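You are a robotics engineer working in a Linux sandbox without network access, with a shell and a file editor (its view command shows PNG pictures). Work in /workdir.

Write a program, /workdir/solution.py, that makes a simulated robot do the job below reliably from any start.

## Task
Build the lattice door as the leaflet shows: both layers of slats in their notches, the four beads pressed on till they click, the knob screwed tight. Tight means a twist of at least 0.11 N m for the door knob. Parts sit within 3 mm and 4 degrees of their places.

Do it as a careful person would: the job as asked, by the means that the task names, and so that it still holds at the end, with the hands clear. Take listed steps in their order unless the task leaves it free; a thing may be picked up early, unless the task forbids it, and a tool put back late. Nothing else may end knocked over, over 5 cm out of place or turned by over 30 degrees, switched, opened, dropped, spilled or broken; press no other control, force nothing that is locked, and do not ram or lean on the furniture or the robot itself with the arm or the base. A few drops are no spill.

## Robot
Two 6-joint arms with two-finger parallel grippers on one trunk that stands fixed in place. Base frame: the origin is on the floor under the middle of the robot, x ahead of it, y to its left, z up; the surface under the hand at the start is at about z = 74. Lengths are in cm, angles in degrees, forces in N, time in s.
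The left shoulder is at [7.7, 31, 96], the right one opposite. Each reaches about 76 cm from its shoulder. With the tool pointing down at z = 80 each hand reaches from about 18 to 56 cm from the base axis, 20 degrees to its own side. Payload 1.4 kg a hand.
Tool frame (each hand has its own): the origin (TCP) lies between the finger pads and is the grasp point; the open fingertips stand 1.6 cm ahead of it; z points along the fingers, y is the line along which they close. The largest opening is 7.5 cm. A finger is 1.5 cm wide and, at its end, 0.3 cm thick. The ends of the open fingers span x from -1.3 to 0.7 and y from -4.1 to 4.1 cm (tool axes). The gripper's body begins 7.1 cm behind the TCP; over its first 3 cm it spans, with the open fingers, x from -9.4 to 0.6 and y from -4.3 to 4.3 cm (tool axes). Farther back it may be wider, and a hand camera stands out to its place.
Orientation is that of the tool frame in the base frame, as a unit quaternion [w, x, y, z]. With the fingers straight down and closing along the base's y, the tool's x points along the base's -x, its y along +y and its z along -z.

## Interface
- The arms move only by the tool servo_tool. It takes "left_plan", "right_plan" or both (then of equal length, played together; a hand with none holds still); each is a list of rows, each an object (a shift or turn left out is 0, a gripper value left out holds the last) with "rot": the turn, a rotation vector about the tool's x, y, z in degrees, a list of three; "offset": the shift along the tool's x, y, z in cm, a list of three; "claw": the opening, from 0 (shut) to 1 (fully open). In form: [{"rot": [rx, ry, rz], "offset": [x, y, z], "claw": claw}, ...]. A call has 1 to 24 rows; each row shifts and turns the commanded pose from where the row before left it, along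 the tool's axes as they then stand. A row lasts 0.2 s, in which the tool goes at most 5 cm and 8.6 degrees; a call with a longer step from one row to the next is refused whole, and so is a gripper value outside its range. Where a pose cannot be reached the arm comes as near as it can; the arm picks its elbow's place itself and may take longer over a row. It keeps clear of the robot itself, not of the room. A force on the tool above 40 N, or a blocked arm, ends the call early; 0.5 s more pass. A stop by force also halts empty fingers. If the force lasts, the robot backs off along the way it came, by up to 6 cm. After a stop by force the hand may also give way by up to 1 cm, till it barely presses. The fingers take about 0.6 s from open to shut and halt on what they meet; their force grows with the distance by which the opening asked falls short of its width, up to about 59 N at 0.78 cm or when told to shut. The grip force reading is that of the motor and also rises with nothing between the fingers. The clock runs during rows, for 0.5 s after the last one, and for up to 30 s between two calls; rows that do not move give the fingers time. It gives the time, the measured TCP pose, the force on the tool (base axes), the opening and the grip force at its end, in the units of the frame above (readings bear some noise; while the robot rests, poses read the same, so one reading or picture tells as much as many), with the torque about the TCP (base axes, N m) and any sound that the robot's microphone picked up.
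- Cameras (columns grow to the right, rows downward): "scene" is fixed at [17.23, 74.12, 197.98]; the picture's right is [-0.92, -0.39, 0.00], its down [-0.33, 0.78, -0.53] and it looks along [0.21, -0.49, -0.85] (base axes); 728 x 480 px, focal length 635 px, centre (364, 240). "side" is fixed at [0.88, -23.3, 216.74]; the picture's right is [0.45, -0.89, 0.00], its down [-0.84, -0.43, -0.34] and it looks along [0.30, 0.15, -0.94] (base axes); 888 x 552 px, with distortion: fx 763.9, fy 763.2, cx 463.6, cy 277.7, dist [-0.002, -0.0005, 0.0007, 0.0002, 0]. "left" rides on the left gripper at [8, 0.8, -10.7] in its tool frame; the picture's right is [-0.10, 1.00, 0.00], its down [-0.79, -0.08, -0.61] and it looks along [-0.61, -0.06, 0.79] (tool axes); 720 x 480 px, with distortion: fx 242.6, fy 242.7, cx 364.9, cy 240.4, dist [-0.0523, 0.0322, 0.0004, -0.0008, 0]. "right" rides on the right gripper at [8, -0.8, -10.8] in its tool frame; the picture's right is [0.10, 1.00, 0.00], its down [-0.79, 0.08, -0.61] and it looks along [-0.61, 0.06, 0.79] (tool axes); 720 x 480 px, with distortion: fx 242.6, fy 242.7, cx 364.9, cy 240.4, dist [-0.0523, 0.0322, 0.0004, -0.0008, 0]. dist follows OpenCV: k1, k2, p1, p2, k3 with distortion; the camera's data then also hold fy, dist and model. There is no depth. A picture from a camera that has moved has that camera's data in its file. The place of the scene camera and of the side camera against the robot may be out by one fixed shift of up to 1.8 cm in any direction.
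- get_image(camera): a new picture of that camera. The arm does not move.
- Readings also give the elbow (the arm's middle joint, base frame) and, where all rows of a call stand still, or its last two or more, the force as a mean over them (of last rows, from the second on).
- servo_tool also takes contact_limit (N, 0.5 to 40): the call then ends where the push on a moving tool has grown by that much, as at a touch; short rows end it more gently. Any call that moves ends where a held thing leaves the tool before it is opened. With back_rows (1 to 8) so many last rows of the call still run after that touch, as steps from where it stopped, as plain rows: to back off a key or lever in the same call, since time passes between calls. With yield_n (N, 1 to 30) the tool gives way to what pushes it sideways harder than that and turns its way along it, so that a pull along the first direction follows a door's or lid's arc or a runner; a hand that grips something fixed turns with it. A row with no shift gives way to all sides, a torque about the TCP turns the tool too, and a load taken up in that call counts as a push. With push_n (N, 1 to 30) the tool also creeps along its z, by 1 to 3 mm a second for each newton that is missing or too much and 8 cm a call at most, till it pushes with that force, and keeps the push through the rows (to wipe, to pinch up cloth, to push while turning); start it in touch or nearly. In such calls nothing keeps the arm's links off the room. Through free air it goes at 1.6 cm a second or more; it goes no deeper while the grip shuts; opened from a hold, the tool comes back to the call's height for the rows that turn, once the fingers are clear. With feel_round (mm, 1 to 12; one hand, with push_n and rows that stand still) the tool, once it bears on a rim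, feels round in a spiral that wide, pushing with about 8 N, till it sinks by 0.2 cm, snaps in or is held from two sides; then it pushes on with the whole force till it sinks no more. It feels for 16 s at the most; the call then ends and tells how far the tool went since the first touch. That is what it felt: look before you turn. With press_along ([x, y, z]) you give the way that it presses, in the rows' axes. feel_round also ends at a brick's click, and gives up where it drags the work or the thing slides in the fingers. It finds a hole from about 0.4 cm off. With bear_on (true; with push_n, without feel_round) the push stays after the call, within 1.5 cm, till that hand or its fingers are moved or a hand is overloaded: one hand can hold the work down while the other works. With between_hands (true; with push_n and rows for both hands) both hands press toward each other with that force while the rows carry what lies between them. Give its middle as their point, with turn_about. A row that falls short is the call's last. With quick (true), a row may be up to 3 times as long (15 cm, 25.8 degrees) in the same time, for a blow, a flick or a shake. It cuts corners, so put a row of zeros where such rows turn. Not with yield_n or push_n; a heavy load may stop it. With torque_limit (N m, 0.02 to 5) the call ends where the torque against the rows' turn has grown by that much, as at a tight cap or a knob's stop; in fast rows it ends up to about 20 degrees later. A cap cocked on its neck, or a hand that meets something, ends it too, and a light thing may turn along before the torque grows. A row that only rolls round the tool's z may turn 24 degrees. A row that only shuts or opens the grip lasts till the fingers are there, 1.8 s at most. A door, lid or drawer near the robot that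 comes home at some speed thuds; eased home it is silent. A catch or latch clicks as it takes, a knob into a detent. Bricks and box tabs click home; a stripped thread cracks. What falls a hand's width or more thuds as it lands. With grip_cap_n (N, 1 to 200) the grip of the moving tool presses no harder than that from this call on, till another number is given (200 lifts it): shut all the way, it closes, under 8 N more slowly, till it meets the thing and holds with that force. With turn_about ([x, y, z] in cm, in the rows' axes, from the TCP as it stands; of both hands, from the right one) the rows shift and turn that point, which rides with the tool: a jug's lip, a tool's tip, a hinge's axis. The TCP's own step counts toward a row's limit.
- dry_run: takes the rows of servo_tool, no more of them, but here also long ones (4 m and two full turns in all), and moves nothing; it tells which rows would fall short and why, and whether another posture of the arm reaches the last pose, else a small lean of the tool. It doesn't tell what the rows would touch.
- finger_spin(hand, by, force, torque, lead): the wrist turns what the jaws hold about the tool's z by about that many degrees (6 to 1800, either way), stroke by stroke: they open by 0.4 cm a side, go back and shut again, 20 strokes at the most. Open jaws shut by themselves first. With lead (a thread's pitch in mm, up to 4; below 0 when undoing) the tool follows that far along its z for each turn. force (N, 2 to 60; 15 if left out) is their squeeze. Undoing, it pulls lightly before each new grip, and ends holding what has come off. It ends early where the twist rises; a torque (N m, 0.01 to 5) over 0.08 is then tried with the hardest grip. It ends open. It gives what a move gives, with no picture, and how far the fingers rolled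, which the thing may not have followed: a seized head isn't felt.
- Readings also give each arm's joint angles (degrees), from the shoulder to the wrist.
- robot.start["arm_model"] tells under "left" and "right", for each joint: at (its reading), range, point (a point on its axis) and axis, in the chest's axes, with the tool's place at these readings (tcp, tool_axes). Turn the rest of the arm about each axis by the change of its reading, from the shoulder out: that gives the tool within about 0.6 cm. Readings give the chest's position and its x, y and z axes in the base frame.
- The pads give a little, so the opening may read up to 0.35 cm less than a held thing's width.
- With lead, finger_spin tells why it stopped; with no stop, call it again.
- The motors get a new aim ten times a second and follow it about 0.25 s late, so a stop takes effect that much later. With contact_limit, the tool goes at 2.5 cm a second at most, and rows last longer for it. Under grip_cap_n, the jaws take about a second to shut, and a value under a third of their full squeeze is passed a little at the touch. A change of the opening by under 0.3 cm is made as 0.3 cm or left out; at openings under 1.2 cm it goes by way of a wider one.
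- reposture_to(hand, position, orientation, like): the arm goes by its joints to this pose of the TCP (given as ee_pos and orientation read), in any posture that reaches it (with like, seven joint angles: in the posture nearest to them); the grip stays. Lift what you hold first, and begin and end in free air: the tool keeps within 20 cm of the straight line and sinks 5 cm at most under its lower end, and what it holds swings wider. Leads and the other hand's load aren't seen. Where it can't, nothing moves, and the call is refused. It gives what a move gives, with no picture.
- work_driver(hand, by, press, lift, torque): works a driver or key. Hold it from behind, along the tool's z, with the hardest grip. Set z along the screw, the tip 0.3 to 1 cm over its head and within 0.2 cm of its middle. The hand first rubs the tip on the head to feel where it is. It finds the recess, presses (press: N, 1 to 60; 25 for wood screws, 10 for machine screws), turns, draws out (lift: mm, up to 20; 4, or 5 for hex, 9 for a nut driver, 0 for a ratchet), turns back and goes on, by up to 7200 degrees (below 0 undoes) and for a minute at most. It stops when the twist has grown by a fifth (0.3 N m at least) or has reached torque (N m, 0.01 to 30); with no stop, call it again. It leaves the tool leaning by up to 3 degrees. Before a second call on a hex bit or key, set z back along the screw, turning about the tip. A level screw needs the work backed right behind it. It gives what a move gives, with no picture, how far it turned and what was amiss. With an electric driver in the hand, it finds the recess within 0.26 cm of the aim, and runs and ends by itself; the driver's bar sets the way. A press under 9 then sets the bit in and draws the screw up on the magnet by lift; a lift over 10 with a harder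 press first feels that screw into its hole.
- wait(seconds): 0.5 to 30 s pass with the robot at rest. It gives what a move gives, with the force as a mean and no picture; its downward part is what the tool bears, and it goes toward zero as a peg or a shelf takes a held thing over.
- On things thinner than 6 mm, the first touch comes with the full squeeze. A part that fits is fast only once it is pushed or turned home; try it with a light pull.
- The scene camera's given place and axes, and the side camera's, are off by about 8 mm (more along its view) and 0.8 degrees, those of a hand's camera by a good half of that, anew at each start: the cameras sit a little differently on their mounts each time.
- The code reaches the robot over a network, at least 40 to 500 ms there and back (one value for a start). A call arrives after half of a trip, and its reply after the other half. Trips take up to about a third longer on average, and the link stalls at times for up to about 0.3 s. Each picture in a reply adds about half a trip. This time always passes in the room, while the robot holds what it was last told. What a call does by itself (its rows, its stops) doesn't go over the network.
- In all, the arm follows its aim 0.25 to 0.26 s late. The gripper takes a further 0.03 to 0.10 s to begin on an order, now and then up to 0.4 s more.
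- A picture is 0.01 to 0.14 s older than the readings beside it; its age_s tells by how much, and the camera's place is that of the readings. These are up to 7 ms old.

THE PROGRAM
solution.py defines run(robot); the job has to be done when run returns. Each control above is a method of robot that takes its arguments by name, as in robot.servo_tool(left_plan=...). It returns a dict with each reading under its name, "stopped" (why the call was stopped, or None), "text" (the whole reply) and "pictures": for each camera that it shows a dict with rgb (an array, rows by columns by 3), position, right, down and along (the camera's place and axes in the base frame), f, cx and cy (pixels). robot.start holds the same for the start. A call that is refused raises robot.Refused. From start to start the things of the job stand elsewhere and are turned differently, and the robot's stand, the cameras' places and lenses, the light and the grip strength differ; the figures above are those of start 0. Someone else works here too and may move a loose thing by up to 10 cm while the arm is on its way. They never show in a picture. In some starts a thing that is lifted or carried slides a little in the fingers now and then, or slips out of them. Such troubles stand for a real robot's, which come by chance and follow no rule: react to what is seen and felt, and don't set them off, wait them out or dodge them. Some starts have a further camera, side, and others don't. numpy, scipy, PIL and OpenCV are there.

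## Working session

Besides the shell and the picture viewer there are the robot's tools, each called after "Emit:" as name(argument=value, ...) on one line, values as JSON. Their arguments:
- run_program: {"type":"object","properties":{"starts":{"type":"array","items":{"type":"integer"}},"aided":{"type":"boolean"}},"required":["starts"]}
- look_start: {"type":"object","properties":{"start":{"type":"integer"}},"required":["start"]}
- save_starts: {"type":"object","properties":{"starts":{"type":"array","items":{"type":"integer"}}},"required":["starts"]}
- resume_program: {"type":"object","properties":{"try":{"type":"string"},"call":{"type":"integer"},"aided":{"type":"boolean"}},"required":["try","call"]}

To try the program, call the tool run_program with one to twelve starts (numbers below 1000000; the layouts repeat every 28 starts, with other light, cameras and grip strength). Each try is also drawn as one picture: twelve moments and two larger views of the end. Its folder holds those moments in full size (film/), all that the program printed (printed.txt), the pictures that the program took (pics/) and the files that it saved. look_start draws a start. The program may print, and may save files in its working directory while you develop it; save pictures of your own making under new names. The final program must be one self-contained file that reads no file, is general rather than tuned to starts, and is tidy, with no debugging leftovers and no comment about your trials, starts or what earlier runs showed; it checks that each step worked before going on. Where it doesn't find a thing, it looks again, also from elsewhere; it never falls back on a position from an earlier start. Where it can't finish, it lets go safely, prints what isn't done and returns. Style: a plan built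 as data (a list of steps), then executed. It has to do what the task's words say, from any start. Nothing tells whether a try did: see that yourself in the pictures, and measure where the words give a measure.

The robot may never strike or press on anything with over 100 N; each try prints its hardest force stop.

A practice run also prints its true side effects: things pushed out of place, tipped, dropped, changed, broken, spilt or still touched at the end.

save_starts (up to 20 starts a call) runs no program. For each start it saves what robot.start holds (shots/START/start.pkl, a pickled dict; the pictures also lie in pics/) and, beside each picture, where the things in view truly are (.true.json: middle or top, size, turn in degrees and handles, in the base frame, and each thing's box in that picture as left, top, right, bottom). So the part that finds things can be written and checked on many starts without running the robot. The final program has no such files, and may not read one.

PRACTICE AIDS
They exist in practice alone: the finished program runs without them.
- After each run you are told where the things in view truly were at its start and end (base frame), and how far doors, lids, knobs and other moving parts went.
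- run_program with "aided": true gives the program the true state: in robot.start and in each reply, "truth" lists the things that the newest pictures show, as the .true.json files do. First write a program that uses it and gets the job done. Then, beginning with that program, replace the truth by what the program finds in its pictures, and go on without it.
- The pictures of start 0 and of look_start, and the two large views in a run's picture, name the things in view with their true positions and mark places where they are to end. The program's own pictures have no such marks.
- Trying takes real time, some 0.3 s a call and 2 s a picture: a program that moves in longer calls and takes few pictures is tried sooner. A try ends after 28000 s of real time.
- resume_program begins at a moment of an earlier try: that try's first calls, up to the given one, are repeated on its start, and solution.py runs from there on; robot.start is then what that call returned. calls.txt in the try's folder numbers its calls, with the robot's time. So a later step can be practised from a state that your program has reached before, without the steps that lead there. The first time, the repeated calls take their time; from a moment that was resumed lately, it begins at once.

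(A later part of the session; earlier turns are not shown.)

```bash
cd /workdir; cat src/p5*.py src/dev.py
```

```text
# ---------------------------------------------------------------- reach

CARRY = 7.0
PARK = {side: hand_pose(28, 45 * side, 95, 20 * side) for side in (1, -1)}
# Points of the hand in tool axes: those that can meet the room, with their radii ...
HAND = np.array([(-9.4, 4.3, -5.4), (-9.4, -4.3, -5.4), (0.6, 4.6, -5.4), (0.6, -4.6, -5.4), (8, 0, -10.7)])
HAND_RADII = np.array([0.3, 0.3, 0.3, 0.3, 3.0])
# ... and those that the robot keeps off its own plate, whose upper front corner follows.
GUARDED = np.array([(-9.2, 4.3, -2.7), (-9.2, -4.3, -2.7), (0.6, 4.6, -2.7), (0.6, -4.6, -2.7), (8, 0, -10.7), (0, 0, TIP)])
PLATE = np.array([15.4, 43.5, 83.5])


def spine(kind):
    """Points along the underside of a part."""
    return vec(np.linspace(-0.5, 0.5, 9) * kind.size[0], 0, 0)


def to_plate(points):
    return norm(np.maximum(abs(points) - PLATE, 0), axis=-1).min(-1)


def lifting(solid):
    """The shifts that lift a part off the table, first out from under the robot's plate."""
    near = solid[abs(solid[:, 1]) < PLATE[1] + 8, 0].min(initial=100)
    outward = max(PLATE[0] + 4 - near, 0)
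    return pose([(0, 0, 1.6), (outward, 0, 1.8), (outward, 0, CARRY)])


def azimuth_of(side, points):
    offsets = points - shoulder(side)
    return np.degrees(np.arctan2(offsets[..., 1], offsets[..., 0]))


class Reach:
    """Tells how much room a hand has at its poses, and finds ways between them."""

    def __init__(self, door, table):
        self.door, self.table = door, table
        if table:
            knobs = [footprint(part.solid, 2.5) for part in table.parts if part.kind in KNOBS]
            self.to_high = distance_to(np.any(knobs + [footprint(door.solid)], axis=0))
            self.to_low = distance_to(np.any([footprint(thing.solid) for thing in table.parts + [door]], axis=0))

    def room(self, arm, tools, load=None):
        """The least margin in cm to the arm's limits, the robot and the things around; load is in tool axes."""
        q, slack = arm.joints_for(tools)
        hand = apply(tools, HAND)
        margins = [slack - 0.8, (np.minimum(q - JOINT_LOW, JOINT_HIGH - q).min(-1) - 4) / 3,
                   to_plate(apply(forward(arm.side, q), GUARDED)) - 3.2,
                   norm((hand[..., -1, :] - shoulder(arm.side))[..., :2], axis=-1) - 9.5]
        if self.table:
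            under = cells(hand)
            floor = np.select([self.to_high[under] < HAND_RADII + 1, self.to_low[under] < HAND_RADII + 4], [PIN_TOP + 0.2, 1.3], 0.6)
            margins.append(3 * (hand[..., 2] - HAND_RADII - TABLE - floor).min(-1))
            margins.append((self.table.to_tall[under] - HAND_RADII - 1.5).min(-1))
            if load is not None:
                load = apply(tools, load)
                margins += [to_plate(load) - 2.8, self.table.to_tall[cells(load)].min(-1) - 2]
        return np.min(margins, axis=0)

    def way(self, arm, start, end, load=None):
        """Poses that swing the hand round its shoulder from start to end, bulging where that needs room."""
        def polar(tool):
            x, y, z = tool[:3, 3] - shoulder(arm.side)
            azimuth, yaw = azimuth_of(arm.side, tool[:3, 3]), np.degrees(np.arctan2(-tool[0, 1], tool[1, 1]))
            tilt = twist(inv(flat(0, 0, 0, yaw)) @ tool @ inv(DOWN))[3:]
            return np.array([np.hypot(x, y), azimuth, z, wrap(yaw - azimuth), *tilt])

        first, last = polar(start), polar(end)
        count = int(max(norm(end[:3, 3] - start[:3, 3]) / 3.2, norm(last[3:] - first[3:]) / 6)) + 2
        share = np.arange(1, count + 1) / count
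        outward, upward = grid(np.arange(-14, 15, 2), [0, 3, 6, 10])
        bulge = np.minimum(1.3 * np.sin(np.pi * share), 1)
        radius, azimuth, z, yaw, *tilt = (first + share[:, None] * (last - first)).T
        ways = (pose(shoulder(arm.side)) @ flat(0, 0, 0, azimuth)
                @ flat(radius + outward[:, None] * bulge, 0, z + upward[:, None] * bulge, yaw) @ pose(turn=vec(*tilt)) @ DOWN)
        lack = np.maximum(0.5 - self.room(arm, ways, load)[:, :-1], 0)
        best = np.argmin(20 * lack.max(1) + 5 * lack.mean(1) + 0.1 * (abs(outward) + upward))
        if lack[best].max() > 0.5: trace("way", count, outward[best], upward[best], "LACK", lack[best].max())
        return ways[best]


def strain(room):
    """The cost of working with so little room."""
    return np.where(room >= 0, 2 / (np.maximum(room, 0) + 0.6), np.inf)


# ---------------------------------------------------------------- choosing grasps

HALF_TURNS = flat(0, 0, 0, [0, 180])
GRIP_PLAY = 1.1
# A way to take a part, which lies at origin; a bar has its +x end on the camera's side of the hand.
# It goes on either to its place, turned by turn, or to the spot: a Part that tells how to set it down.
Grasp = namedtuple("Grasp", "cost arm part origin tool turn spot")
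# Where the shut fingertips come down, and how they move on from there.
Touch = namedtuple("Touch", "cost arm tool shift")


def symmetries(kind):
    return {KNOB: flat(0, 0, 0, np.arange(0, 360, 15)), LYING_KNOB: HALF_TURNS[:1]}.get(kind, HALF_TURNS)


def grasps(kind):
    """Tool poses in a part's axes, where along it the fingertips are, and their costs."""
    if kind == KNOB:
        return hand_pose(0, 0, [3.15], 180), np.zeros(1), np.zeros(1)
    if kind == LYING_KNOB:
        yaw, lean = grid([0, 180], np.arange(-42, 55, 4))
        return hand_pose(0.8, 0, 1.25, yaw, lean) @ pose((0.1, 0, -0.55)), np.zeros(len(yaw)), abs(lean) / 40
    inset, lean = grid(np.arange(1.5, kind.size[0] - 1.4, 0.8), np.arange(-15, 46, 5))
    along = kind.size[0] / 2 - inset
    tools = hand_pose(along + 1.2 * np.sin(np.radians(lean)), 0, 1.72, 180, lean)
    return tools, along, abs(lean - 8) / 15 + abs(inset - 7) / 3


def rests(kind):
    """The ways to set a part down, the better first: each the kind that it then is, with its axes in the present ones."""
    return [(KNOB, LYING)] * (kind == LYING_KNOB) + [(kind, np.eye(4))]


def anchor(kind):
    """How far from its middle a part is held in its place: at its ends or by its pins."""
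    return PIN_OFFSET if kind in BEADS else kind.size[0] / 2


def tilted(place, back=0.0, aside=0.0, up=0.0, rise=0.0, swing=0.0):
    """A bar in its seat's axes: the near end drawn back, aside and up, the far end higher still by rise
    and swung round the near one."""
    span = anchor(place.kind)
    return flat(span - back, aside, up, swing) @ pose(turn=(0, np.degrees(rise / span / 2), 0)) @ pose((-span, 0, 0))


def stages(place):
    """The poses, in its seat's axes, that a part passes on its way in."""
    passed = [np.eye(4), pose((0, 0, CARRY - place.pose[2, 3]))]
    if place.kind == KNOB:
        return passed + list(flat(0, 0, 0, [-50, 50]))
    return passed + [tilted(place, back=1, rise=1.8)] * (place.kind in SLATS)


def cheapest(options):
    return min((option for option in options if np.isfinite(option.cost)), key=lambda option: option.cost, default=None)


class Chooser:
    """Weighs the ways to take parts from the table and to bring them to their places."""

    def __init__(self, arms, reach):
        self.arms, self.reach, self.door, self.table = arms, reach, reach.door, reach.table

    def others(self, part, *reserved):
        """The distance to everything else that lies on the table, and to the reserved solids."""
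        solids = [self.door.solid, *reserved] + [other.solid for other in self.table.parts if other is not part]
        return distance_to(np.any([footprint(solid) for solid in solids], axis=0))

    def taking(self, arm, kind, origins, tools, others):
        """The costs of these grasps on a part that lies at these origins."""
        poses = origins[..., None, :, :] @ tools
        room = np.minimum(self.reach.room(arm, poses), self.reach.room(arm, raised(poses, CARRY)))
        fingers = vec(*grid([-1.2, 0.5], np.array([-1, 1]) * (kind.size[1] + GRIP_PLAY + 0.5) / 2, 0.8))
        gap = others[cells(apply(poses, fingers))].min(-1)
        return strain(room) + np.where(gap > 0.2, 5 * np.maximum(1 - gap, 0), np.inf)

    def placing(self, arm, place, door=None):
        """The costs of a part's grasps at a place, for each way round."""
        tools, along, costs = grasps(place.kind)
        seats = ((self.door.pose if door is None else door) @ place.pose @ symmetries(place.kind))[:, None]
        room = np.min([self.reach.room(arm, seats @ stage @ tools) for stage in stages(place)], axis=0)
        fits = (abs(along) <= place.leeway) & (place.kind.size[0] / 2 - along < 9)
        return np.where(fits, costs + 2 * strain(room), np.inf)

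    def serving(self, arm, kind, place):
        """The costs of a part's grasps for its next move toward the place, if it has one."""
        tools, _, costs = grasps(kind)
        if place is None:
            return costs
        if kind == place.kind:
            return self.placing(arm, place).min(0)
        upright = raised(inv(LYING) @ tools, TABLE)
        clear = np.minimum(*[(apply(poses, HAND)[..., 2] - HAND_RADII).min(-1) for poses in (upright, raised(tools, TABLE))])
        return strain(3 * (clear - TABLE - 0.6))

    def direct(self, part, place, others):
        """The cheapest grasp that brings a part straight to a place, or None."""
        tools, origins, options = grasps(part.kind)[0], part.pose @ symmetries(part.kind), []
        for arm in self.arms if part.kind == place.kind else []:
            total = self.taking(arm, part.kind, origins, tools, others)[:, None] + self.placing(arm, place)
            end, turn, index = np.unravel_index(total.argmin(), total.shape)
            options.append(Grasp(total.min(), arm, part, origins[end], tools[index], symmetries(part.kind)[turn], None))
        return cheapest(options)

    def spots(self, kind, place, others):
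        """Free spots for a part from which it can go on toward the place, and their costs."""
        spots = flat(*grid(np.arange(22, 60, 2.5), np.arange(-55, 56, 2.5), [TABLE], np.arange(0, 360, 22.5)))
        free = np.min([others, self.table.to_edge, self.table.to_tall - 2], axis=0)
        gap = free[cells(apply(spots, spine(kind)))].min(-1) - kind.size[1] / 2
        chosen = (gap > 1.6) & (to_plate(apply(spots, spine(kind))) > 4)
        spots, gap, onward = spots[chosen], gap[chosen], []
        for arm in self.arms:
            serving = self.serving(arm, kind, place)
            for index in np.argsort(serving)[:12:3]:
                onward.append(serving[index] + self.taking(arm, kind, spots, grasps(kind)[0][index][None], others)[:, 0])
        costs = np.min(onward, axis=0) + 6 / np.minimum(gap, 6)
        return spots[np.isfinite(costs)], costs[np.isfinite(costs)]

    def putting(self, arm, kind, tool, spots, costs, others):
        """The cheapest of these spots to set down a part that is held by this grasp, and its cost."""
        if not len(spots):
            return np.inf, None
        costs = costs + self.taking(arm, kind, spots, tool[None], others)[:, 0]
        return costs.min(), Part(kind, spots[costs.argmin()])

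    def transfer(self, part, place, *reserved):
        """The cheapest grasp that brings a part to a spot from which it can go on, or None."""
        tools, _, costs = grasps(part.kind)
        origins, others, options = part.pose @ symmetries(part.kind), self.others(part, *reserved), []
        takings = [self.taking(arm, part.kind, origins, tools, self.others(part)) + costs for arm in self.arms]
        for kind, axes in rests(part.kind) if np.isfinite(takings).any() else []:
            spots = self.spots(kind, place, others)
            for arm, taking in zip(self.arms, takings):
                if kind != part.kind:
                    taking = taking + self.serving(arm, part.kind, KNOB_PLACE)
                for end, index in zip(*np.unravel_index(np.argsort(taking, axis=None)[:12], taking.shape)):
                    if np.isfinite(taking[end, index]):
                        cost, spot = self.putting(arm, kind, inv(axes) @ tools[index], *spots, others)
                        options.append(Grasp(taking[end, index] + cost, arm, part, origins[end], tools[index], None, spot))
            if cheapest(options):
                break
        return cheapest(options)

    def retrieving(self, part):
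        """The cheapest grasp on a bar that lies on top of other things, or None."""
        tools, _, costs = grasps(part.kind)
        origins, heights = part.pose @ HALF_TURNS, relief(self.door, self.table.parts)
        poses = origins[:, None] @ tools
        tips = apply(poses, vec(*grid([-1, 0, 0.5], np.array([-2, -1, 1, 2]) * 0.4 + np.array([-1, -1, 1, 1]) * part.kind.size[1] / 2, [TIP])))
        clashes = np.maximum(TABLE + heights[cells(tips)] - tips[..., 2], 0).max(-1)
        options = []
        for arm in self.arms:
            total = strain(np.minimum(*[self.reach.room(arm, raised(poses, up)) for up in (0, CARRY - 3)])) + costs + 20 * clashes
            end, index = np.unravel_index(total.argmin(), total.shape)
            options.append(Grasp(total.min(), arm, part, origins[end], tools[index], None, None))
        return cheapest(options)

    def part_for(self, place):
        """The part for a place, leaving fit parts for the other open places of its kind."""
        places = [place] + [other for other in PLACES if other.kind == place.kind and other not in self.door.filled + [place]]
        parts = [part for part in self.table.parts if place.kind in (part.kind, rests(part.kind)[0][0])]
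        if not parts:
            raise Trouble(f"no {place.kind.name} is to be seen")
        costs = np.zeros((len(places), len(parts)))
        for column, part in enumerate(parts):
            others = self.others(part)
            detour = 40 + norm(part.pose[:2, 3]) / 10
            costs[:, column] = [grasp.cost if grasp else detour for grasp in (self.direct(part, other, others) for other in places)]
        costs[0] *= 1.1
        trace("costs", costs[0])
        return parts[linear_sum_assignment(costs[:len(parts)])[1][0]]

    def outlook(self, arm, points, direction):
        """The pose from which a hand's camera sees these points best, slanting from this direction."""
        middle = points.mean(0)
        x, y, z, yaw, lean = grid(np.arange(-18, 13, 3), np.arange(-15, 16, 3), TABLE + np.array([9, 13, 17]),
                                  np.arange(-90, 91, 30), [-15, 0, 15, 30])
        tools = hand_pose(middle[0] + x, middle[1] + y, z, azimuth_of(arm.side, middle) + yaw, lean)
        cameras = tools @ arm.mount()
        seen, rays = apply(inv(cameras), points), cameras[:, None, :3, 3] - points
        across, down = (seen[..., i] / np.maximum(seen[..., 2], 0.5) for i in (0, 1))
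        clear = (abs(across) < 1.3) & (abs(down) < 0.85) & ((down < -0.15) | (abs(across) > 0.35 + 0.9 * down))
        slant = (rays @ direction / rays[..., 2]).mean(1)
        turn = norm(twist(inv(arm.goal) @ tools)[:, 3:], axis=1)
        costs = strain(self.reach.room(arm, tools)) + 40 * (1 - clear.mean(1)) + 8 * abs(slant - 0.6) + norm(rays, axis=-1).max(1) / 4 + turn / 60
        trace("outlook", costs.min(), clear[costs.argmin()].mean(), slant[costs.argmin()], turn[costs.argmin()])
        return tools[costs.argmin()]

    def touching(self, arm, tips, shift, most_tilt):
        """The cheapest way to set the shut fingertips on one of these points and to move them by the shift."""
        index, tilt, roll = grid(range(len(tips)), np.arange(-min(most_tilt, 24), most_tilt + 1, 4), np.arange(-105, 106, 15))
        tools = hand_pose(*tips[index].T, azimuth_of(arm.side, tips[index]), tilt) @ pose((0, 0, -TIP), vec(0, 0, roll))
        room = np.min([self.reach.room(arm, pose(way) @ raised(tools, up)) for way in (0 * shift, shift) for up in (0, CARRY)], axis=0)
        costs = strain(room) + abs(tilt - 8) / 12 + abs(roll) / 90 + 2 * np.maximum(-tools[:, :3, 0] @ shift / (norm(shift) + 1), 0)
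        return Touch(costs.min(), arm, tools[costs.argmin()], shift)

    def raking(self, part):
        """The best stroke that draws a part to where a hand can take it, or None."""
        direction, length = grid(np.radians(np.arange(0, 360, 15)), [5, 9, 13])
        shifts = vec(length * np.cos(direction), length * np.sin(direction), 0)
        line = apply(part.pose, spine(part.kind))
        swept = line + shifts[:, None] * np.array([0.4, 0.7, 1])[:, None, None, None]
        free = np.min([self.others(part), self.table.to_edge, self.table.to_tall - 2], axis=0)
        crowding = np.maximum(3 - free[cells(swept)], 0).max(-1).mean(0)
        inset = np.clip(spine(part.kind)[:, 0], 1.2 - part.kind.size[0] / 2, part.kind.size[0] / 2 - 1.2)
        tips, options = apply(part.pose, vec(inset, 0, part.kind.size[2])), []
        for arm in self.arms:
            costs = 3 * crowding + norm(part.pose[:2, 3] + shifts[:, :2] - (40, 28 * arm.side), axis=1) / 2
            touch = self.touching(arm, tips, shifts[costs.argmin()], 64)
            options.append(touch._replace(cost=touch.cost + costs.min()))
        return cheapest(options)


import pickle, builtins, time as _time, traceback
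np.set_printoptions(precision=2,suppress=True,linewidth=220)
_lf=[None]
def trace(*a):
    if _lf[0] is None:_lf[0]=open('log.txt','w')
    builtins.print(*[('%.2f'%x if isinstance(x,float) else x) for x in a],file=_lf[0],flush=True)
def remark(reply):
    keys=('time_s','left_','right_','chest','truth')
    t=[l for l in reply['text'].split('\n') if l.strip() and not l.startswith(keys) and 'joints allow' not in l]
    return ' | '.join(t)[:400]
_n=[0];TRUTH=[None]
def keep(view):
    _n[0]+=1;view.number=_n[0]
    d={k:v for k,v in view.__dict__.items() if k not in('arm','rgb')}
    d.update(name=view.arm.name,errors=view.arm.errors.copy(),truth=view.arm.reply.get('truth'),held=view.arm.held and (tuple(view.arm.held[0]),view.arm.held[1]))
    with open('views.pkl','ab') as f: pickle.dump(d,f)
    trace('view',_n[0],view.arm.name)
def truth(job,arm,place):
    arm.follow([]);T=arm.reply.get('truth')
    if not T:return
    f=[t for t in T if t['name']=='door frame']
    if not f:return
    f=f[0];F=flat(*f['centre'][:2],74,f['yaw'])@pose((-.35,0,0))@place.pose
    c=[t for t in T if place.kind.name in t['name']]
    if not c:return
    t=min(c,key=lambda t:norm(t['centre']-F[:3,3]))
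    trace('TRUTH',place.name,apply(inv(F),t['centre'])-[0,0,place.kind.size[2]/2],'yaw',float(wrap(t['yaw']-yaw_of(F),90)),'tilt',t['tilt'],'z',t['foot_top_z'],'frame',f['centre'],f['yaw'])
def checkpoint(job,name):
    d=dict(held=[a.held and (tuple(a.held[0]),a.held[1]) for a in job.arms],doubt=[a.aim_doubt for a in job.arms],errors=[a.errors for a in job.arms],aims=[a.aim for a in job.arms],door=job.door.pose,filled=len(job.door.filled),
           table={k:v for k,v in job.table.__dict__.items() if k!='parts'},parts=[(tuple(p.kind),p.pose) for p in job.table.parts])
    pickle.dump(d,open(f'cp_{name}.pkl','wb'));trace('CHECKPOINT',name,'call',CALLS[0],'t',max(a.reply['time_s'] for a in job.arms))
def restore(job,path):
    d=pickle.load(open(path,'rb'))
    for a,e,m in zip(job.arms,d['errors'],d['aims']):a.errors=e;a.aim=m
    for a,h,u in zip(job.arms,d.get('held',[None]*2),d.get('doubt',[0,0])):a.held=h and Load(Kind(*h[0]),h[1]);a.aim_doubt=u
    job.door.pose=d['door'];[job.door.add(p) for p in PLACES[:d['filled']]]
    job.table=Table.__new__(Table);job.table.__dict__.update(d['table']);job.table.parts=[Part(Kind(*k),p) for k,p in d['parts']]
CALLS=[0]
class Counted:
    def __init__(s,r):s.r=r;s.start=r.start;s.Refused=r.Refused
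    def __getattr__(s,n):
        def f(**k):
            CALLS[0]+=1;return getattr(s.r,n)(**k)
        return f


RESUME=None
def resume(bench):
    if not RESUME:return 0
    restore(bench,f'/workdir/runs/{RESUME[0]}/cp_{RESUME[1]}.pkl');return RESUME[1]+1
DROPS=[]
def test_drop(seat):
    i=PLACES.index(seat.place)
    if i not in DROPS:return
    DROPS.remove(i);r=np.random.default_rng(int(seat.arm.reply['time_s']*10));a=seat.arm
    g=seat.goal(up=CARRY-seat.place.pose[2,3]);p=g[:3,3]
    way=seat.bench.reach.way(a,a.goal,g);seat.bench.park(next(o for o in seat.bench.arms if o is not a))
    k=max(1,len(way)-1-r.integers(0,3));a.move(way[:k],speed=4.5)
    a.grip(4);a.follow([]);T=a.reply.get('truth') or []
    trace('TESTDROP',a.tool[:3,3],[(t['centre'],t['yaw'],t['tilt']) for t in T if t['name']==seat.place.kind.name and norm(np.array(t['centre'][:2])-a.tool[:2,3])<14])
    raise Trouble('test drop')
```

```bash
cd /workdir; cat src/p6*.py
```

```text
# ---------------------------------------------------------------- looking and handling

# Where the left hand looks from in a survey: x, y, z, yaw, lean. The right hand mirrors it.
SURVEY = [(28, 45, 95, 20, 0), (42, 50, 102, 20, 30), (42, 24, 102, -8, 30),
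          (28, 22, 95, -15, 0), (28, 4, 95, -25, 0), (38, 4, 101, -20, 22)]
# Close looks at the door for the calibration: distance short of its middle, z, yaw, lean, bank.
CLOSE_LOOKS = [(4, 86, 0, 20, 0), (10, 86, 60, 0, 0), (8, 88, 0, 10, 20), (10, 86, -60, 0, 0), (8, 88, 0, 10, -20), (10, 84, 0, 0, 0)]

# What a hand holds: the part's kind and its pose in tool axes.
Load = namedtuple("Load", "kind pose")


def squared(held):
    """A part's pose in tool axes once the pads have squared it up between them."""
    across = held[:3, 1] * np.sign(held[1, 1])
    return pose(held[:3, 3] * [1, 0, 1], np.degrees(np.cross(across, (0, 1, 0)))) @ pose(-held[:3, 3]) @ held


def end_score(fit, kind):
    """The share that a fit found of a bar's +x end, and of the hole beside it."""
    marks = (fit.points[:, 0] > 0) & (abs(fit.points[:, 1]) < kind.size[1] / 2 - 0.01)
    return fit.matched[marks].sum() / max(marks.sum(), 10)


class Bench:
    """The arms, and what they have found out about the door and the table."""

    def __init__(self, robot):
        self.sounds = []
        self.arms = [Arm(robot, name, self.sounds) for name in ("left", "right")]
        self.door, self.table = Door(), None
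        self.unfinished = None
        self.fallen = None

    @property
    def clicked(self):
        return self.sounds[-1:] in (["snap"], ["click"])

    @property
    def reach(self):
        return Reach(self.door, self.table)

    @property
    def chooser(self):
        return Chooser(self.arms, self.reach)

    def swing(self, arm, goal, **options):
        load = arm.held and apply(arm.held.pose, spine(arm.held.kind))
        arm.move(self.reach.way(arm, arm.goal, goal, load), speed=4.5, **options)
        arm.recover_aim()

    def park(self, arm):
        if norm(twist(inv(arm.goal) @ PARK[arm.side])[:3]) > 4:
            self.swing(arm, PARK[arm.side])

    def travel(self, arm, goal, **options):
        """Takes a hand through free air to the goal, with the other one out of its way."""
        self.park(next(other for other in self.arms if other is not arm))
        self.swing(arm, goal, **options)

    def look_from(self, arm, goal, **options):
        self.travel(arm, goal, **options)
        return View(arm)

    def look_round(self, arm):
        return [self.look_from(arm, hand_pose(x, y * arm.side, z, yaw * arm.side, lean), opening=MAX_OPENING)
                for x, y, z, yaw, lean in SURVEY]

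    def facing_door(self, arm, short, z, yaw, lean, bank):
        """A pose on the line from the shoulder to the door's middle, short of it and within easy reach."""
        middle = self.door.pose[:3, 3]
        radius = min(norm((middle - shoulder(arm.side))[:2]) - short, 52 if lean > 15 else 46)
        return flat(*shoulder(arm.side)[:2], 0, azimuth_of(arm.side, middle)) @ hand_pose(radius, 0, z, yaw, lean, bank)

    def get_bearings(self):
        """Finds the door, calibrates both arms on it and surveys the table."""
        sightings, fingers, wide, close = [], [], [], []
        self.door.pose = None
        for arm in self.arms:
            arm.errors = USUAL_ERRORS

        def sight(view, fit):
            if is_door(fit) and len(fit.points) > 200:
                sightings.append((view.arm, view.q, inv(view.camera) @ fit.pose))
                self.door.pose, misfits = calibrate(self.arms, sightings, fingers, self.door.pose)
                trace("sight", fit.score, len(fit.points), "misfit", misfits.mean(), misfits.max())
                if misfits.max() > 0.6 or norm(view.arm.errors[16:]) > 0.9:
                    raise Trouble("the door frame has moved")

        for arm in self.arms:
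            views = self.look_round(arm)
            fingers += [(arm, tip) for tip in map(locate_fingers, views) if tip is not None]
            view, fit = self.search_door(views[-3:])
            sight(view, fit)
            for look in CLOSE_LOOKS:
                close.append(self.look_from(arm, self.facing_door(arm, *look)))
                sight(close[-1], self.door.fit(close[-1], self.door.pose))
            for other in views[2:]:
                if other is not view:
                    sight(other, self.door.fit(other, self.door.pose))
            if sum(seer is arm for seer, _, _ in sightings) < 5:
                raise Trouble("the door frame is not seen well enough")
            wide += views
        self.door.pose = max(self.door.pose @ HALF_TURNS, key=lambda way: sum(self.door.stud_sign(view, way) for view in close))
        self.table = Table(wide, self.door)
        trace("door", self.door.pose[:2, 3], yaw_of(self.door.pose), [arm.errors for arm in self.arms])

    def search_door(self, views):
        """Finds the door in these pictures. Returns the one that shows it best, and the fit."""
        view, fit = max(((view, self.door.search(view)) for view in views), key=lambda pair: pair[1].matched.sum())
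        turned = fit.pose @ flat(0, 0, 0, [0, 90, 180, 270])
        if self.door.pose is not None:
            turned = turned[[abs(yaw_of(inv(self.door.pose) @ turned)).argmin()]]
        fit = max((self.door.fit(view, guess) for guess in turned), key=lambda fit: fit.score)
        trace("door search", fit.score, len(fit.points), fit.pose[:3, 3], yaw_of(fit.pose))
        if not is_door(fit):
            raise Trouble("the door frame is not to be seen")
        self.door.pose = level(fit.pose)
        return view, fit

    def survey(self):
        """Looks over the whole table again."""
        left, right = (self.look_round(arm) for arm in self.arms)
        self.search_door(left[-2:] + right[-2:])
        self.table = Table(left + right, self.door)

    def see_door(self, view, *covered):
        """The door's pose as this arm meets it here; these solids may hide some of it."""
        held = view.arm.held
        if held:
            covered += (apply(view.tool @ held.pose, corners(held.kind.size)),)
        fit = self.door.fit(view, self.door.pose, covered)
        trace("door fit", fit.score, len(fit.points), twist(inv(self.door.pose) @ fit.pose))
        if not is_door(fit) or norm(apply(fit.pose, FRAME_BOX) - self.door.solid, axis=1).max() > 1.5:
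            raise Trouble("the door frame is not where it was")
        self.door.pose = level(fit.pose)
        return fit.pose

    def see_load(self, view):
        """Measures how a bar lies in the fingers, where it may have slid."""
        arm = view.arm
        kind, held = arm.held
        fit_bar = partial(view.fit, hidden=view.body_mask(0), pivot=inv(held)[:3, 3])
        guess, steady, loose = view.tool @ held, (0.4, 0.03, 0.02, 0.1, 0.2, 0.4), (0.6, 0.03, 0.4, 0.1, 6, 0.4)
        rough = fit_bar(partial(bar_outline, kind), guess, loose, (24, 14, 8), by_colour=True).pose
        fits = [fit_bar(partial(bar_edges, kind), *how) for how in (
            (guess, steady, (4, 3, 2)), (guess, steady, (10, 6, 3, 2)), (guess, loose, (8, 5, 3, 2)), (rough, loose, (8, 5, 3, 2)))]
        merits = [fit.score + 0.2 * end_score(fit, kind) + bonus if fit.score > least else 0
                  for fit, bonus, least in zip(fits, (0.14, 0.09, 0, 0), (0, 0, 0.7, 0.7))]
        fit = fits[np.argmax(merits)]
        trace("load fit", *[np.r_[f.score, end_score(f, kind), twist(inv(guess) @ f.pose)[[0, 2, 4]]] for f in fits], "SLID" * int(np.argmax(merits) > 1), "=>", twist(inv(guess) @ fit.pose)[[0, 2, 4]])
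        arm.held = Load(kind, inv(view.tool) @ fit.pose)

    def sight_part(self, arm, part, origin, goal, opening):
        """Looks at a part from above the goal. Returns how far it is from where it was thought to be."""
        found = locate(self.look_from(arm, raised(goal, CARRY), opening=opening), part.kind, origin)
        if not found:
            raise Trouble(f"the {part.kind.name} is not where it was")
        part.kind, part.pose = found.kind, found.pose
        return found.pose @ inv(origin)

    def take(self, grasp):
        """Takes a part from the table. Returns False if it lies otherwise than the grasp expects."""
        arm, part, kind = grasp.arm, grasp.part, grasp.part.kind
        goal = grasp.origin @ grasp.tool
        change = self.sight_part(arm, part, grasp.origin, goal, kind.size[1] + GRIP_PLAY)
        if part.kind != kind or abs(yaw_of(change)) > 12 or self.reach.room(arm, change @ goal) < -0.6:
            return False
        arm.move([raised(change @ goal, 1.5)], speed=2.5, rest=0)
        arm.move([change @ goal], speed=0.8)
        self.table.parts.remove(part)
        self.grip(arm, kind, part.pose)
        arm.move(lifting(part.solid) @ change @ goal, speed=2.5)
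        if kind not in KNOBS:
            self.see_load(View(arm))
        return True

    def grip(self, arm, kind, where):
        held = squared(inv(arm.tool) @ where)
        arm.grip(0)
        if abs(arm.width + 0.15 - kind.size[1]) > 0.3:
            arm.grip(max(arm.width, kind.size[1]) + GRIP_PLAY)
            raise Trouble(f"the fingers missed the {kind.name}")
        arm.held = Load(kind, held)

    def release(self, arm):
        kind, arm.held = arm.held.kind, None
        arm.grip(kind.size[1] + GRIP_PLAY)

    def rise(self, arm):
        arm.move([raised(arm.goal, max(TABLE + CARRY + 1.7 - arm.goal[2, 3], 0))], speed=2)

    def put_down(self, arm, spot):
        axes = dict(rests(arm.held.kind))[spot.kind]
        goal = spot.pose @ inv(arm.held.pose @ axes)
        self.travel(arm, raised(goal, CARRY))
        arm.move([raised(goal, 1)], speed=2, rest=0)
        arm.move([raised(goal, -0.25)], speed=0.4)
        self.table.parts.append(spot)
        self.release(arm)
        self.rise(arm)

    def drag(self, arm, start, shift, force):
        """Sets the shut fingertips down at start and moves them by the shift, pushing with the force."""
        arm.move([raised(start, 1)], speed=2, rest=0)
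        way = pose(np.linspace(0, 1, int(norm(shift)) + 2)[:, None] * shift) @ start
        pushes = [arm.bearing(tool, apply(tool, [(0, 0, TIP)]), force * (1 if index else np.array([0, 0, 1]))) for index, tool in enumerate(way)]
        arm.move([start] + pushes, speed=0.9, rest=2)
        arm.move([pose(-0.15 * force) @ arm.tool], speed=1)
        self.rise(arm)

    def rake(self, part):
        """Draws a part that no hand can take over the table, with the fingertips on its top."""
        touch = self.chooser.raking(part)
        if not touch:
            raise Trouble(f"the {part.kind.name} is out of reach")
        trace("RAKE", touch.arm.name, touch.cost, touch.tool[:3, 3], touch.tool[:3, 2], touch.shift)
        change = self.sight_part(touch.arm, part, part.pose, touch.tool, 0)
        tip = apply(touch.tool, (0, 0, TIP))
        self.drag(touch.arm, pose(apply(change, tip) - tip) @ touch.tool, touch.shift, 1.5 * unit(touch.shift) - (0, 0, 4))
        self.survey()

    def fetch(self, place):
        """Gets the part for a place into a hand that can bring it there. Returns the grasp."""
        for _ in range(8):
            chooser = self.chooser
            part = chooser.part_for(place)
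            grasp = chooser.direct(part, place, chooser.others(part)) or chooser.transfer(part, place)
            trace("=====", place.name, place.pose[:2, 3], part.kind.name, part.pose[:2, 3], *([grasp.cost, grasp.arm.name, twist(grasp.tool @ pose(turn=(180, 0, 0)))] if grasp else []), *(["SPOT", grasp.spot.kind.name, grasp.spot.pose[:2, 3], yaw_of(grasp.spot.pose)] if grasp and grasp.spot else []))
            if not grasp:
                self.rake(part)
            elif self.take(grasp):
                if not grasp.spot:
                    return grasp
                self.put_down(grasp.arm, grasp.spot)
        raise Trouble(f"no hand can bring a {place.kind.name} to its place")

    def empty_hands(self):
        """Lifts the hands and sets down what they still hold."""
        for arm in self.arms:
            arm.follow([])
            if arm.held and abs(arm.width + 0.15 - arm.held.kind.size[1]) > 0.4:
                self.fallen = Part(arm.held.kind, arm.tool @ arm.held.pose)
                self.release(arm)
            if norm(twist(inv(arm.aim) @ arm.reading)[:3]) > 12:
                arm.lose_aim()
            self.rise(arm)
            if arm.held:
                chooser, kind = self.chooser, arm.held.kind
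                others = chooser.others(None)
                _, spot = chooser.putting(arm, kind, inv(arm.held.pose), *chooser.spots(kind, None, others), others)
                self.put_down(arm, spot)

    def retrieve(self, fallen):
        """Looks for a bar that has fallen, and moves it to a free spot if it lies on the door or on other parts."""
        where = fallen.pose[:3, 3]
        arm = min(self.arms, key=lambda arm: norm(shoulder(arm.side) - where))
        around = np.vstack([apply(level(fallen.pose), spine(fallen.kind)), circle(8, 8) + (*where[:2], TABLE)])
        views = [self.look_from(arm, self.chooser.outlook(arm, around, side * level(fallen.pose)[:3, 1]), opening=0) for side in (1, -1)]
        part = locate_fallen(views, fallen, self.door, self.table.parts)
        if not part or self.chooser.others(None)[footprint(part.solid)].min() > 1:
            return
        grasp = self.chooser.retrieving(part)
        if grasp:
            goal = grasp.origin @ grasp.tool
            trace("RETRIEVE", grasp.arm.name, grasp.cost, goal[:3, 3])
            self.travel(grasp.arm, raised(goal, CARRY - 3), opening=part.kind.size[1] + 1.8)
            grasp.arm.move([goal], speed=0.8)
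            self.fallen = part
            self.grip(grasp.arm, part.kind, grasp.origin)
            self.fallen = None
            grasp.arm.move([raised(goal, CARRY - 1)], speed=2)
            self.see_load(View(grasp.arm))
            self.empty_hands()

    def regain(self):
        """After a trouble, brings the parts back to the table and looks it over."""
        self.empty_hands()
        fallen, self.fallen = self.fallen, None
        if fallen and fallen.kind not in KNOBS:
            self.retrieve(fallen)
        if self.table:
            self.survey()

    def withdraw(self):
        self.empty_hands()
        for arm in self.arms:
            self.park(arm)
```

```bash
cd /workdir; cat src/p7*.py src/p8*.py
```

```text
# ---------------------------------------------------------------- the steps

class Seat:
    """A place as one arm meets it with a part in its fingers. A bar's near end is its +x end."""

    def __init__(self, bench, place):
        self.bench, self.place, self.grasp = bench, place, bench.fetch(place)
        self.arm, self.correction = self.grasp.arm, np.eye(4)
        self.door = bench.door.pose
        test_drop(self)

    @property
    def pose(self):
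        return self.door @ self.place.pose @ self.grasp.turn

    def ends(self, where):
        return apply(where, vec(np.array([1, -1]) * anchor(self.place.kind), 0, 0))

    def misses(self):
        """How far the near and the far end are from their places, as the readings give it."""
        return self.ends(inv(self.pose) @ self.arm.tool @ self.arm.held.pose) - self.ends(np.eye(4))

    def goal(self, **how):
        return self.pose @ tilted(self.place, **how) @ inv(self.arm.held.pose)

    def pushing(self, near=(0, 0, 0), far=0.0, **how):
        """The goal at which the near end pushes with this force, and the far end down with that."""
        forces = [self.pose[:3, :3] @ near, (0, 0, -far)]
        return self.arm.bearing(self.goal(**how) @ self.correction, self.ends(self.pose @ tilted(self.place, **how)), forces)

    def hover(self, up, **how):
        """Brings the part to this height over the seat, and measures there both the part and the door."""
        self.bench.travel(self.arm, self.goal(up=CARRY - self.place.pose[2, 3], **how))
        self.arm.move([self.goal(up=up, **how)], speed=2)
        view = View(self.arm)
        if self.place.kind != KNOB:
            self.bench.see_load(view)
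        self.door = self.bench.see_door(view)

    def settle(self, up, **how):
        """Comes down to this height in steps that make up for the joints' lag."""
        self.correction = np.eye(4)
        for above in (0.6, 0.35, 0.15, 0):
            goal = self.goal(up=up + above, **how)
            self.arm.move([goal @ self.correction], speed=0.5)
            if above:
                self.correction = self.correction @ nudge(0.7 * twist(inv(self.arm.tool) @ goal))
        trace("settled", (self.misses() - self.ends(tilted(self.place, up=up, **how)) + self.ends(np.eye(4))).ravel())

    def drop_far_end(self, near, rim, sunk):
        """Bears the far end down on its rim and sways it till it drops in. Returns whether the bar is down."""
        for widest in (2, 3.5):
            swings = np.interp(range(21), [0, 5, 15, 20], [0, widest, -widest, 0])
            self.arm.move([self.pushing(near, 2, rise=rim)], speed=0.5)
            trace("far on rim", self.misses().ravel())
            self.arm.move([self.pushing(near, 2, rise=rim, swing=swing) for swing in swings] + [self.pushing((0, 0, -2), 1.5)], speed=0.5)
            trace("far swayed", widest, self.misses().ravel())
            if self.misses()[:, 2].max() < sunk or self.bench.clicked:
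                return True
        return False

    def let_go(self):
        self.arm.move([self.pushing((0, 0, -0.5), 0.5)], speed=0.5, rest=0)
        self.bench.unfinished = self
        self.bench.release(self.arm)
        self.bench.rise(self.arm)

    def is_filled(self):
        """Looks from both sides whether both ends of a bar's top lie where they should."""
        kind, shares = self.place.kind, []
        self.door = self.bench.door.pose
        for side in (1, -1):
            outlook = self.bench.chooser.outlook(self.arm, apply(self.pose, spine(kind)), side * self.pose[:3, 1])
            view = self.bench.look_from(self.arm, outlook)
            self.door = self.bench.see_door(view)
            fit = view.fit(partial(bar_top, kind), self.pose, (0.08, 0.06, 0.03, 0.3, 0.1, 0.2), (3, 2), view.gripper_mask())
            ends = [fit.matched[fit.points[:, 0] * end > kind.size[0] / 6] for end in (1, -1)]
            shares += [end.mean() for end in ends if len(end) > 15]
            trace("CHECK", [(len(half), round(float(half.mean()), 2)) for half in ends if len(half)], apply(inv(self.pose) @ fit.pose, self.ends(np.eye(4))).ravel() - self.ends(np.eye(4)).ravel())
        return min(shares, default=0) > 0.45

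    def take_back(self):
        """Takes a part that does not lie as it should off the door."""
        kind, goal = self.place.kind, self.pose @ self.grasp.tool
        self.bench.travel(self.arm, raised(goal, CARRY - 1), opening=kind.size[1] + 1.6)
        self.arm.move([goal], speed=1)
        self.bench.unfinished, self.bench.fallen = None, Part(kind, self.pose)
        self.bench.grip(self.arm, kind, self.pose)
        self.bench.fallen = None
        self.bench.rise(self.arm)
        self.bench.see_load(View(self.arm))

    def finish(self):
        truth(self.bench, self.arm, self.place)
        self.bench.unfinished = None
        self.bench.door.add(self.place)


def insert_slat(seat):
    """Slides a slat's near end along its notch's outer wall into the notch, then drops the far end into the other."""
    place, arm = seat.place, seat.arm
    depth = FRAME_TOP - place.pose[2, 3]
    back, outward = (3.3, 0) if place.kind == LONG_SLAT else (0.9, seat.grasp.turn[1, 1])
    ready, low = dict(back=back, aside=-0.45 * outward, rise=1.6), dict(up=depth - 0.75, rise=1.6)
    for _ in range(3):
        seat.hover(depth + 1.0, **ready)
        seat.settle(depth + 0.25, **ready)
        arm.move([seat.pushing(up=low["up"], **ready), seat.pushing((0, 1.6 * outward, 0), back=0.7 * back, **low)]
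                 + [seat.pushing((2, outward + sway, 0), **low) for sway in (0.5, -0.5, -outward)], speed=0.5)
        along, _, up = seat.misses()[0]
        trace("near end", seat.misses().ravel())
        if along > -0.4 and up < depth - 0.35 and seat.drop_far_end((1.5, 0, -2), depth, 0.45):
            return seat.let_go()
        arm.move([seat.pushing(up=depth + 1.0, rise=1.0)], speed=0.7)
    raise Trouble(f"the {place.name} does not drop into its notches")


def lay_slat(bench, place):
    if not bench.unfinished:
        insert_slat(Seat(bench, place))
    seat = bench.unfinished
    if not seat.is_filled():
        truth(bench, seat.arm, place)
        seat.take_back()
        raise Trouble(f"the {place.name} does not lie in its notches")
    seat.finish()


# Where a hole is tried, round the spot at which its pin or stud was seen.
SEARCH = np.vstack([np.zeros(3), circle(0.2, 4), circle(0.4, 8)])[:, :2]


def thread_bead(seat):
    """Rubs a bead's near hole onto its pin, then drops the far hole onto the other."""
    arm, pin = seat.arm, PIN_TOP - FRAME_TOP
    squeezed = seat.place.kind == SHORT_BEAD
    seat.bench.sounds.clear()
    seat.hover(2, rise=0.9)
    for x, y in SEARCH:
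        seat.settle(pin + 0.3, back=x + 0.3 * squeezed, aside=y, rise=0.9)
        on_pin = dict(aside=y, up=pin - 0.2, rise=0.9)
        rubs = [(0.5, 0), (0.5, 1.3), (0.5, -1.3), (-0.5, 1), (-0.5, -1), (0, 0)]
        arm.move([seat.pushing((0, 0, -1.8), back=x + 0.3 * squeezed, **on_pin)]
                 + [seat.pushing((ahead + 0.7 * squeezed, aside, -1.8), back=x, **on_pin) for ahead, aside in rubs], speed=0.4)
        trace("near pin", x, y, seat.misses().ravel())
        if seat.drop_far_end((0.7 * squeezed, 0, -2), pin - 0.3, 0.5):
            return seat.let_go()
        arm.move([seat.pushing(up=2)], speed=0.5)
    raise Trouble(f"the {seat.place.name} does not find its pins")


def press_home(bench, place, along):
    """Presses on a bead with the shut fingertips, harder and harder till it clicks."""
    bead = bench.door.pose @ place.pose
    tip = apply(bead, [(along, 0, place.kind.size[2])])
    touch = cheapest(bench.chooser.touching(arm, tip, np.zeros(3), 40) for arm in bench.arms)
    if not touch:
        return
    view = bench.look_from(touch.arm, raised(touch.tool, 4.5), opening=0)
    arm, tool = touch.arm, bench.see_door(view, apply(bead, corners(place.kind.size))) @ place.pose @ inv(bead) @ touch.tool
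    arm.move([raised(tool, 1)], speed=2, rest=0)
    for force in (3, 12, 16, 20, 24, 28, 32):
        stopped = arm.follow([arm.bearing(tool, apply(tool, [(0, 0, TIP)]), (0, 0, -force))], speed=0.6, rest=2)
        trace("press", force, twist(inv(tool) @ arm.tool), arm.reply[arm.name + "_ft_force"], bench.sounds)
        if stopped or bench.clicked:
            break
    arm.move([raised(tool, 1)], speed=1.5)
    bench.rise(arm)


def press_bead(bench, place):
    if not bench.unfinished:
        thread_bead(Seat(bench, place))
    seat = bench.unfinished
    for along in (0, 5, -5):
        if not bench.clicked:
            press_home(bench, place, along)
    if bench.clicked:
        return seat.finish()
    seat.door = bench.door.pose
    seat.take_back()
    raise Trouble(f"the {place.name} does not click")


STROKE, TIGHT_TWIST, TURNING_GRIP = 45, 0.24, 48


def set_knob(seat):
    """Feels for the frame's top, then tries spot after spot till the knob sinks onto its stud.
    Returns the tool's pose there."""
    arm = seat.arm
    seat.hover(2)
    beside = seat.door @ pose((STUD[0], 3, FRAME_TOP)) @ seat.grasp.turn @ inv(arm.held.pose)
    arm.move([raised(beside, 1.8), raised(beside, -0.9)], speed=0.5, rest=2)
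    sunk = seat.misses()[:, 2].mean() + 0.72
    trace("frame top", sunk - .72)
    arm.move([raised(beside, 2), seat.goal(up=2)], speed=1)
    for x, y in SEARCH:
        seat.settle(1.15, back=x, aside=y)
        stirring = [(dx, dy, -0.3) for dx, dy, _ in circle(1, 6)] + [(0, 0, -1)]
        for rubs in ([(0, 0, -0.3)], stirring, stirring):
            arm.move([seat.pushing(back=x + dx, aside=y + dy, up=up) for dx, dy, up in rubs], speed=0.4)
            trace("feel", x, y, seat.misses().mean(0))
            if seat.misses()[:, 2].mean() < sunk:
                over = seat.pushing()
                over[:3, 3] = arm.tool[:3, 3]
                return over
        arm.move([seat.pushing(up=2)], speed=0.4)
    raise Trouble("the knob does not find its stud")


def screw_knob(bench, place):
    """Sets the knob on its stud and turns it, stroke by stroke, till it is tight."""
    seat = Seat(bench, place)
    arm, over = seat.arm, set_knob(seat)
    truth(bench, arm, place)
    arm.held = None

    def arc(start, end, depth):
        return raised(over, -depth) @ flat(0, 0, 0, np.linspace(start, end, 13)[1:])

    arm.move(arc(0, STROKE, 0.8))
    tight = 0
    for _ in range(45):
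        arm.grip(KNOB.size[1] + 0.9)
        arm.move(arc(STROKE, -STROKE, 0.3))
        arm.follow([], opening=0, grip_cap_n=TURNING_GRIP)
        if abs(arm.width + 0.15 - KNOB.size[1]) > 0.3:
            raise Trouble("the knob has left its stud")
        arm.move(arc(-STROKE, STROKE, 0.8))
        against = arm.reply[arm.name + "_ft_torque"][2]
        trace("stroke", _, against, twist(seat.pose @ inv(seat.pose) @ inv(over) @ arm.tool)[:3])
        tight = tight + 1 if against > TIGHT_TWIST else 0
        if tight == 2:
            break
    arm.follow([], opening=KNOB.size[1] + 2, grip_cap_n=200)
    bench.rise(arm)
    if tight < 2:
        raise Trouble("the knob does not get tight")
    seat.finish()


def shove_door(bench, shift):
    """Clears the door's way, then moves it with shut fingers: from its window while that is empty."""
    door = bench.door
    way = np.vstack([door.solid, door.solid + shift * (1 + 2 / norm(shift))])
    for part in list(bench.table.parts):
        if (footprint(way, 1) & footprint(part.solid)).any():
            trace("IN THE WAY", part.kind.name, part.pose[:2, 3])
            grasp = bench.chooser.transfer(part, None, way)
            if not grasp:
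                return bench.rake(part)
            if not bench.take(grasp):
                return None
            bench.put_down(grasp.arm, grasp.spot)
    face = -FRAME_SIZE / 2 if door.filled else WINDOW / 2
    tip = door.pose[:3, 3] + (face - 2.8) * unit(shift) + (0, 0, 0.6)
    touch = cheapest(bench.chooser.touching(arm, tip[None], shift * (1 + 2 / norm(shift)), 16) for arm in bench.arms)
    if not touch:
        raise Trouble("no hand can move the door frame")
    trace("SHOVE", shift, touch.arm.name, touch.cost, touch.tool[:3, 0], touch.tool[:3, 2])
    bench.see_door(bench.look_from(touch.arm, raised(touch.tool, CARRY), opening=0))
    bench.drag(touch.arm, touch.tool, touch.shift, 3 * unit(shift))
    return bench.survey()


def draw_door_near(bench):
    """Draws the frame toward the robot, so that the hands reach all its places."""
    for _ in range(5):
        where = bench.door.pose
        edge = MAP_X[bench.table.top[:, cells(where[:3, 3])[1]].argmax()]
        excess = where[0, 3] - max(edge + 12.5, 41)
        if excess < 3:
            return
        shove_door(bench, -excess * bench.door.axis_toward((1, 0, 0)))


def turn_stud_near(bench):
    """Shifts the door sideways till a hand can turn the knob on its stud."""
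    for _ in range(5):
        chooser, where = bench.chooser, bench.door.pose
        lengths = np.arange(-26, 27, 2)
        shifts = lengths[:, None] * bench.door.axis_toward((0, 1, 0))
        costs = np.array([min(chooser.placing(arm, KNOB_PLACE, pose(shift) @ where).min() for arm in bench.arms) for shift in shifts])
        trace("stud costs", costs)
        if np.isfinite(costs[lengths == 0]):
            return
        shove_door(bench, shifts[np.argmin(costs + abs(lengths) / 5)])




# ---------------------------------------------------------------- the plan

Step = namedtuple("Step", "name action")
PLAN = ([Step("find the frame and the parts", Bench.get_bearings), Step("draw the frame near", draw_door_near)]
        + [Step(f"lay one {place.name}", partial(lay_slat, place=place)) for place in LOWER_SLATS + UPPER_SLATS]
        + [Step(f"press on one {place.name}", partial(press_bead, place=place)) for place in LONG_BEADS + SHORT_BEADS]
        + [Step("bring the stud within reach", turn_stud_near),
           Step("screw the knob tight", partial(screw_knob, place=KNOB_PLACE))])
ATTEMPTS = 6


def carry_out(step, bench, troubles):
    """Does a step, looking afresh after each trouble. Returns whether it worked."""
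    for attempt in range(ATTEMPTS):
        try:
            if attempt:
                bench.regain()
            step.action(bench)
            return True
        except troubles as trouble:
            print(f"{step.name}: {trouble}")
            trace("TROUBLE", step.name, traceback.format_exc()[-600:])
    return False


def run(robot):
    bench, troubles = Bench(Counted(robot)), (Trouble, robot.Refused)
    first = resume(bench)
    for index, step in enumerate(PLAN):
        if index < first: continue
        if not carry_out(step, bench, troubles):
            print("Not done:", "; ".join(step.name for step in PLAN[index:]))
            break
        checkpoint(bench, index)
    else:
        print("The lattice door is built.")
    carry_out(Step("clear the hands", Bench.withdraw), bench, troubles)
```

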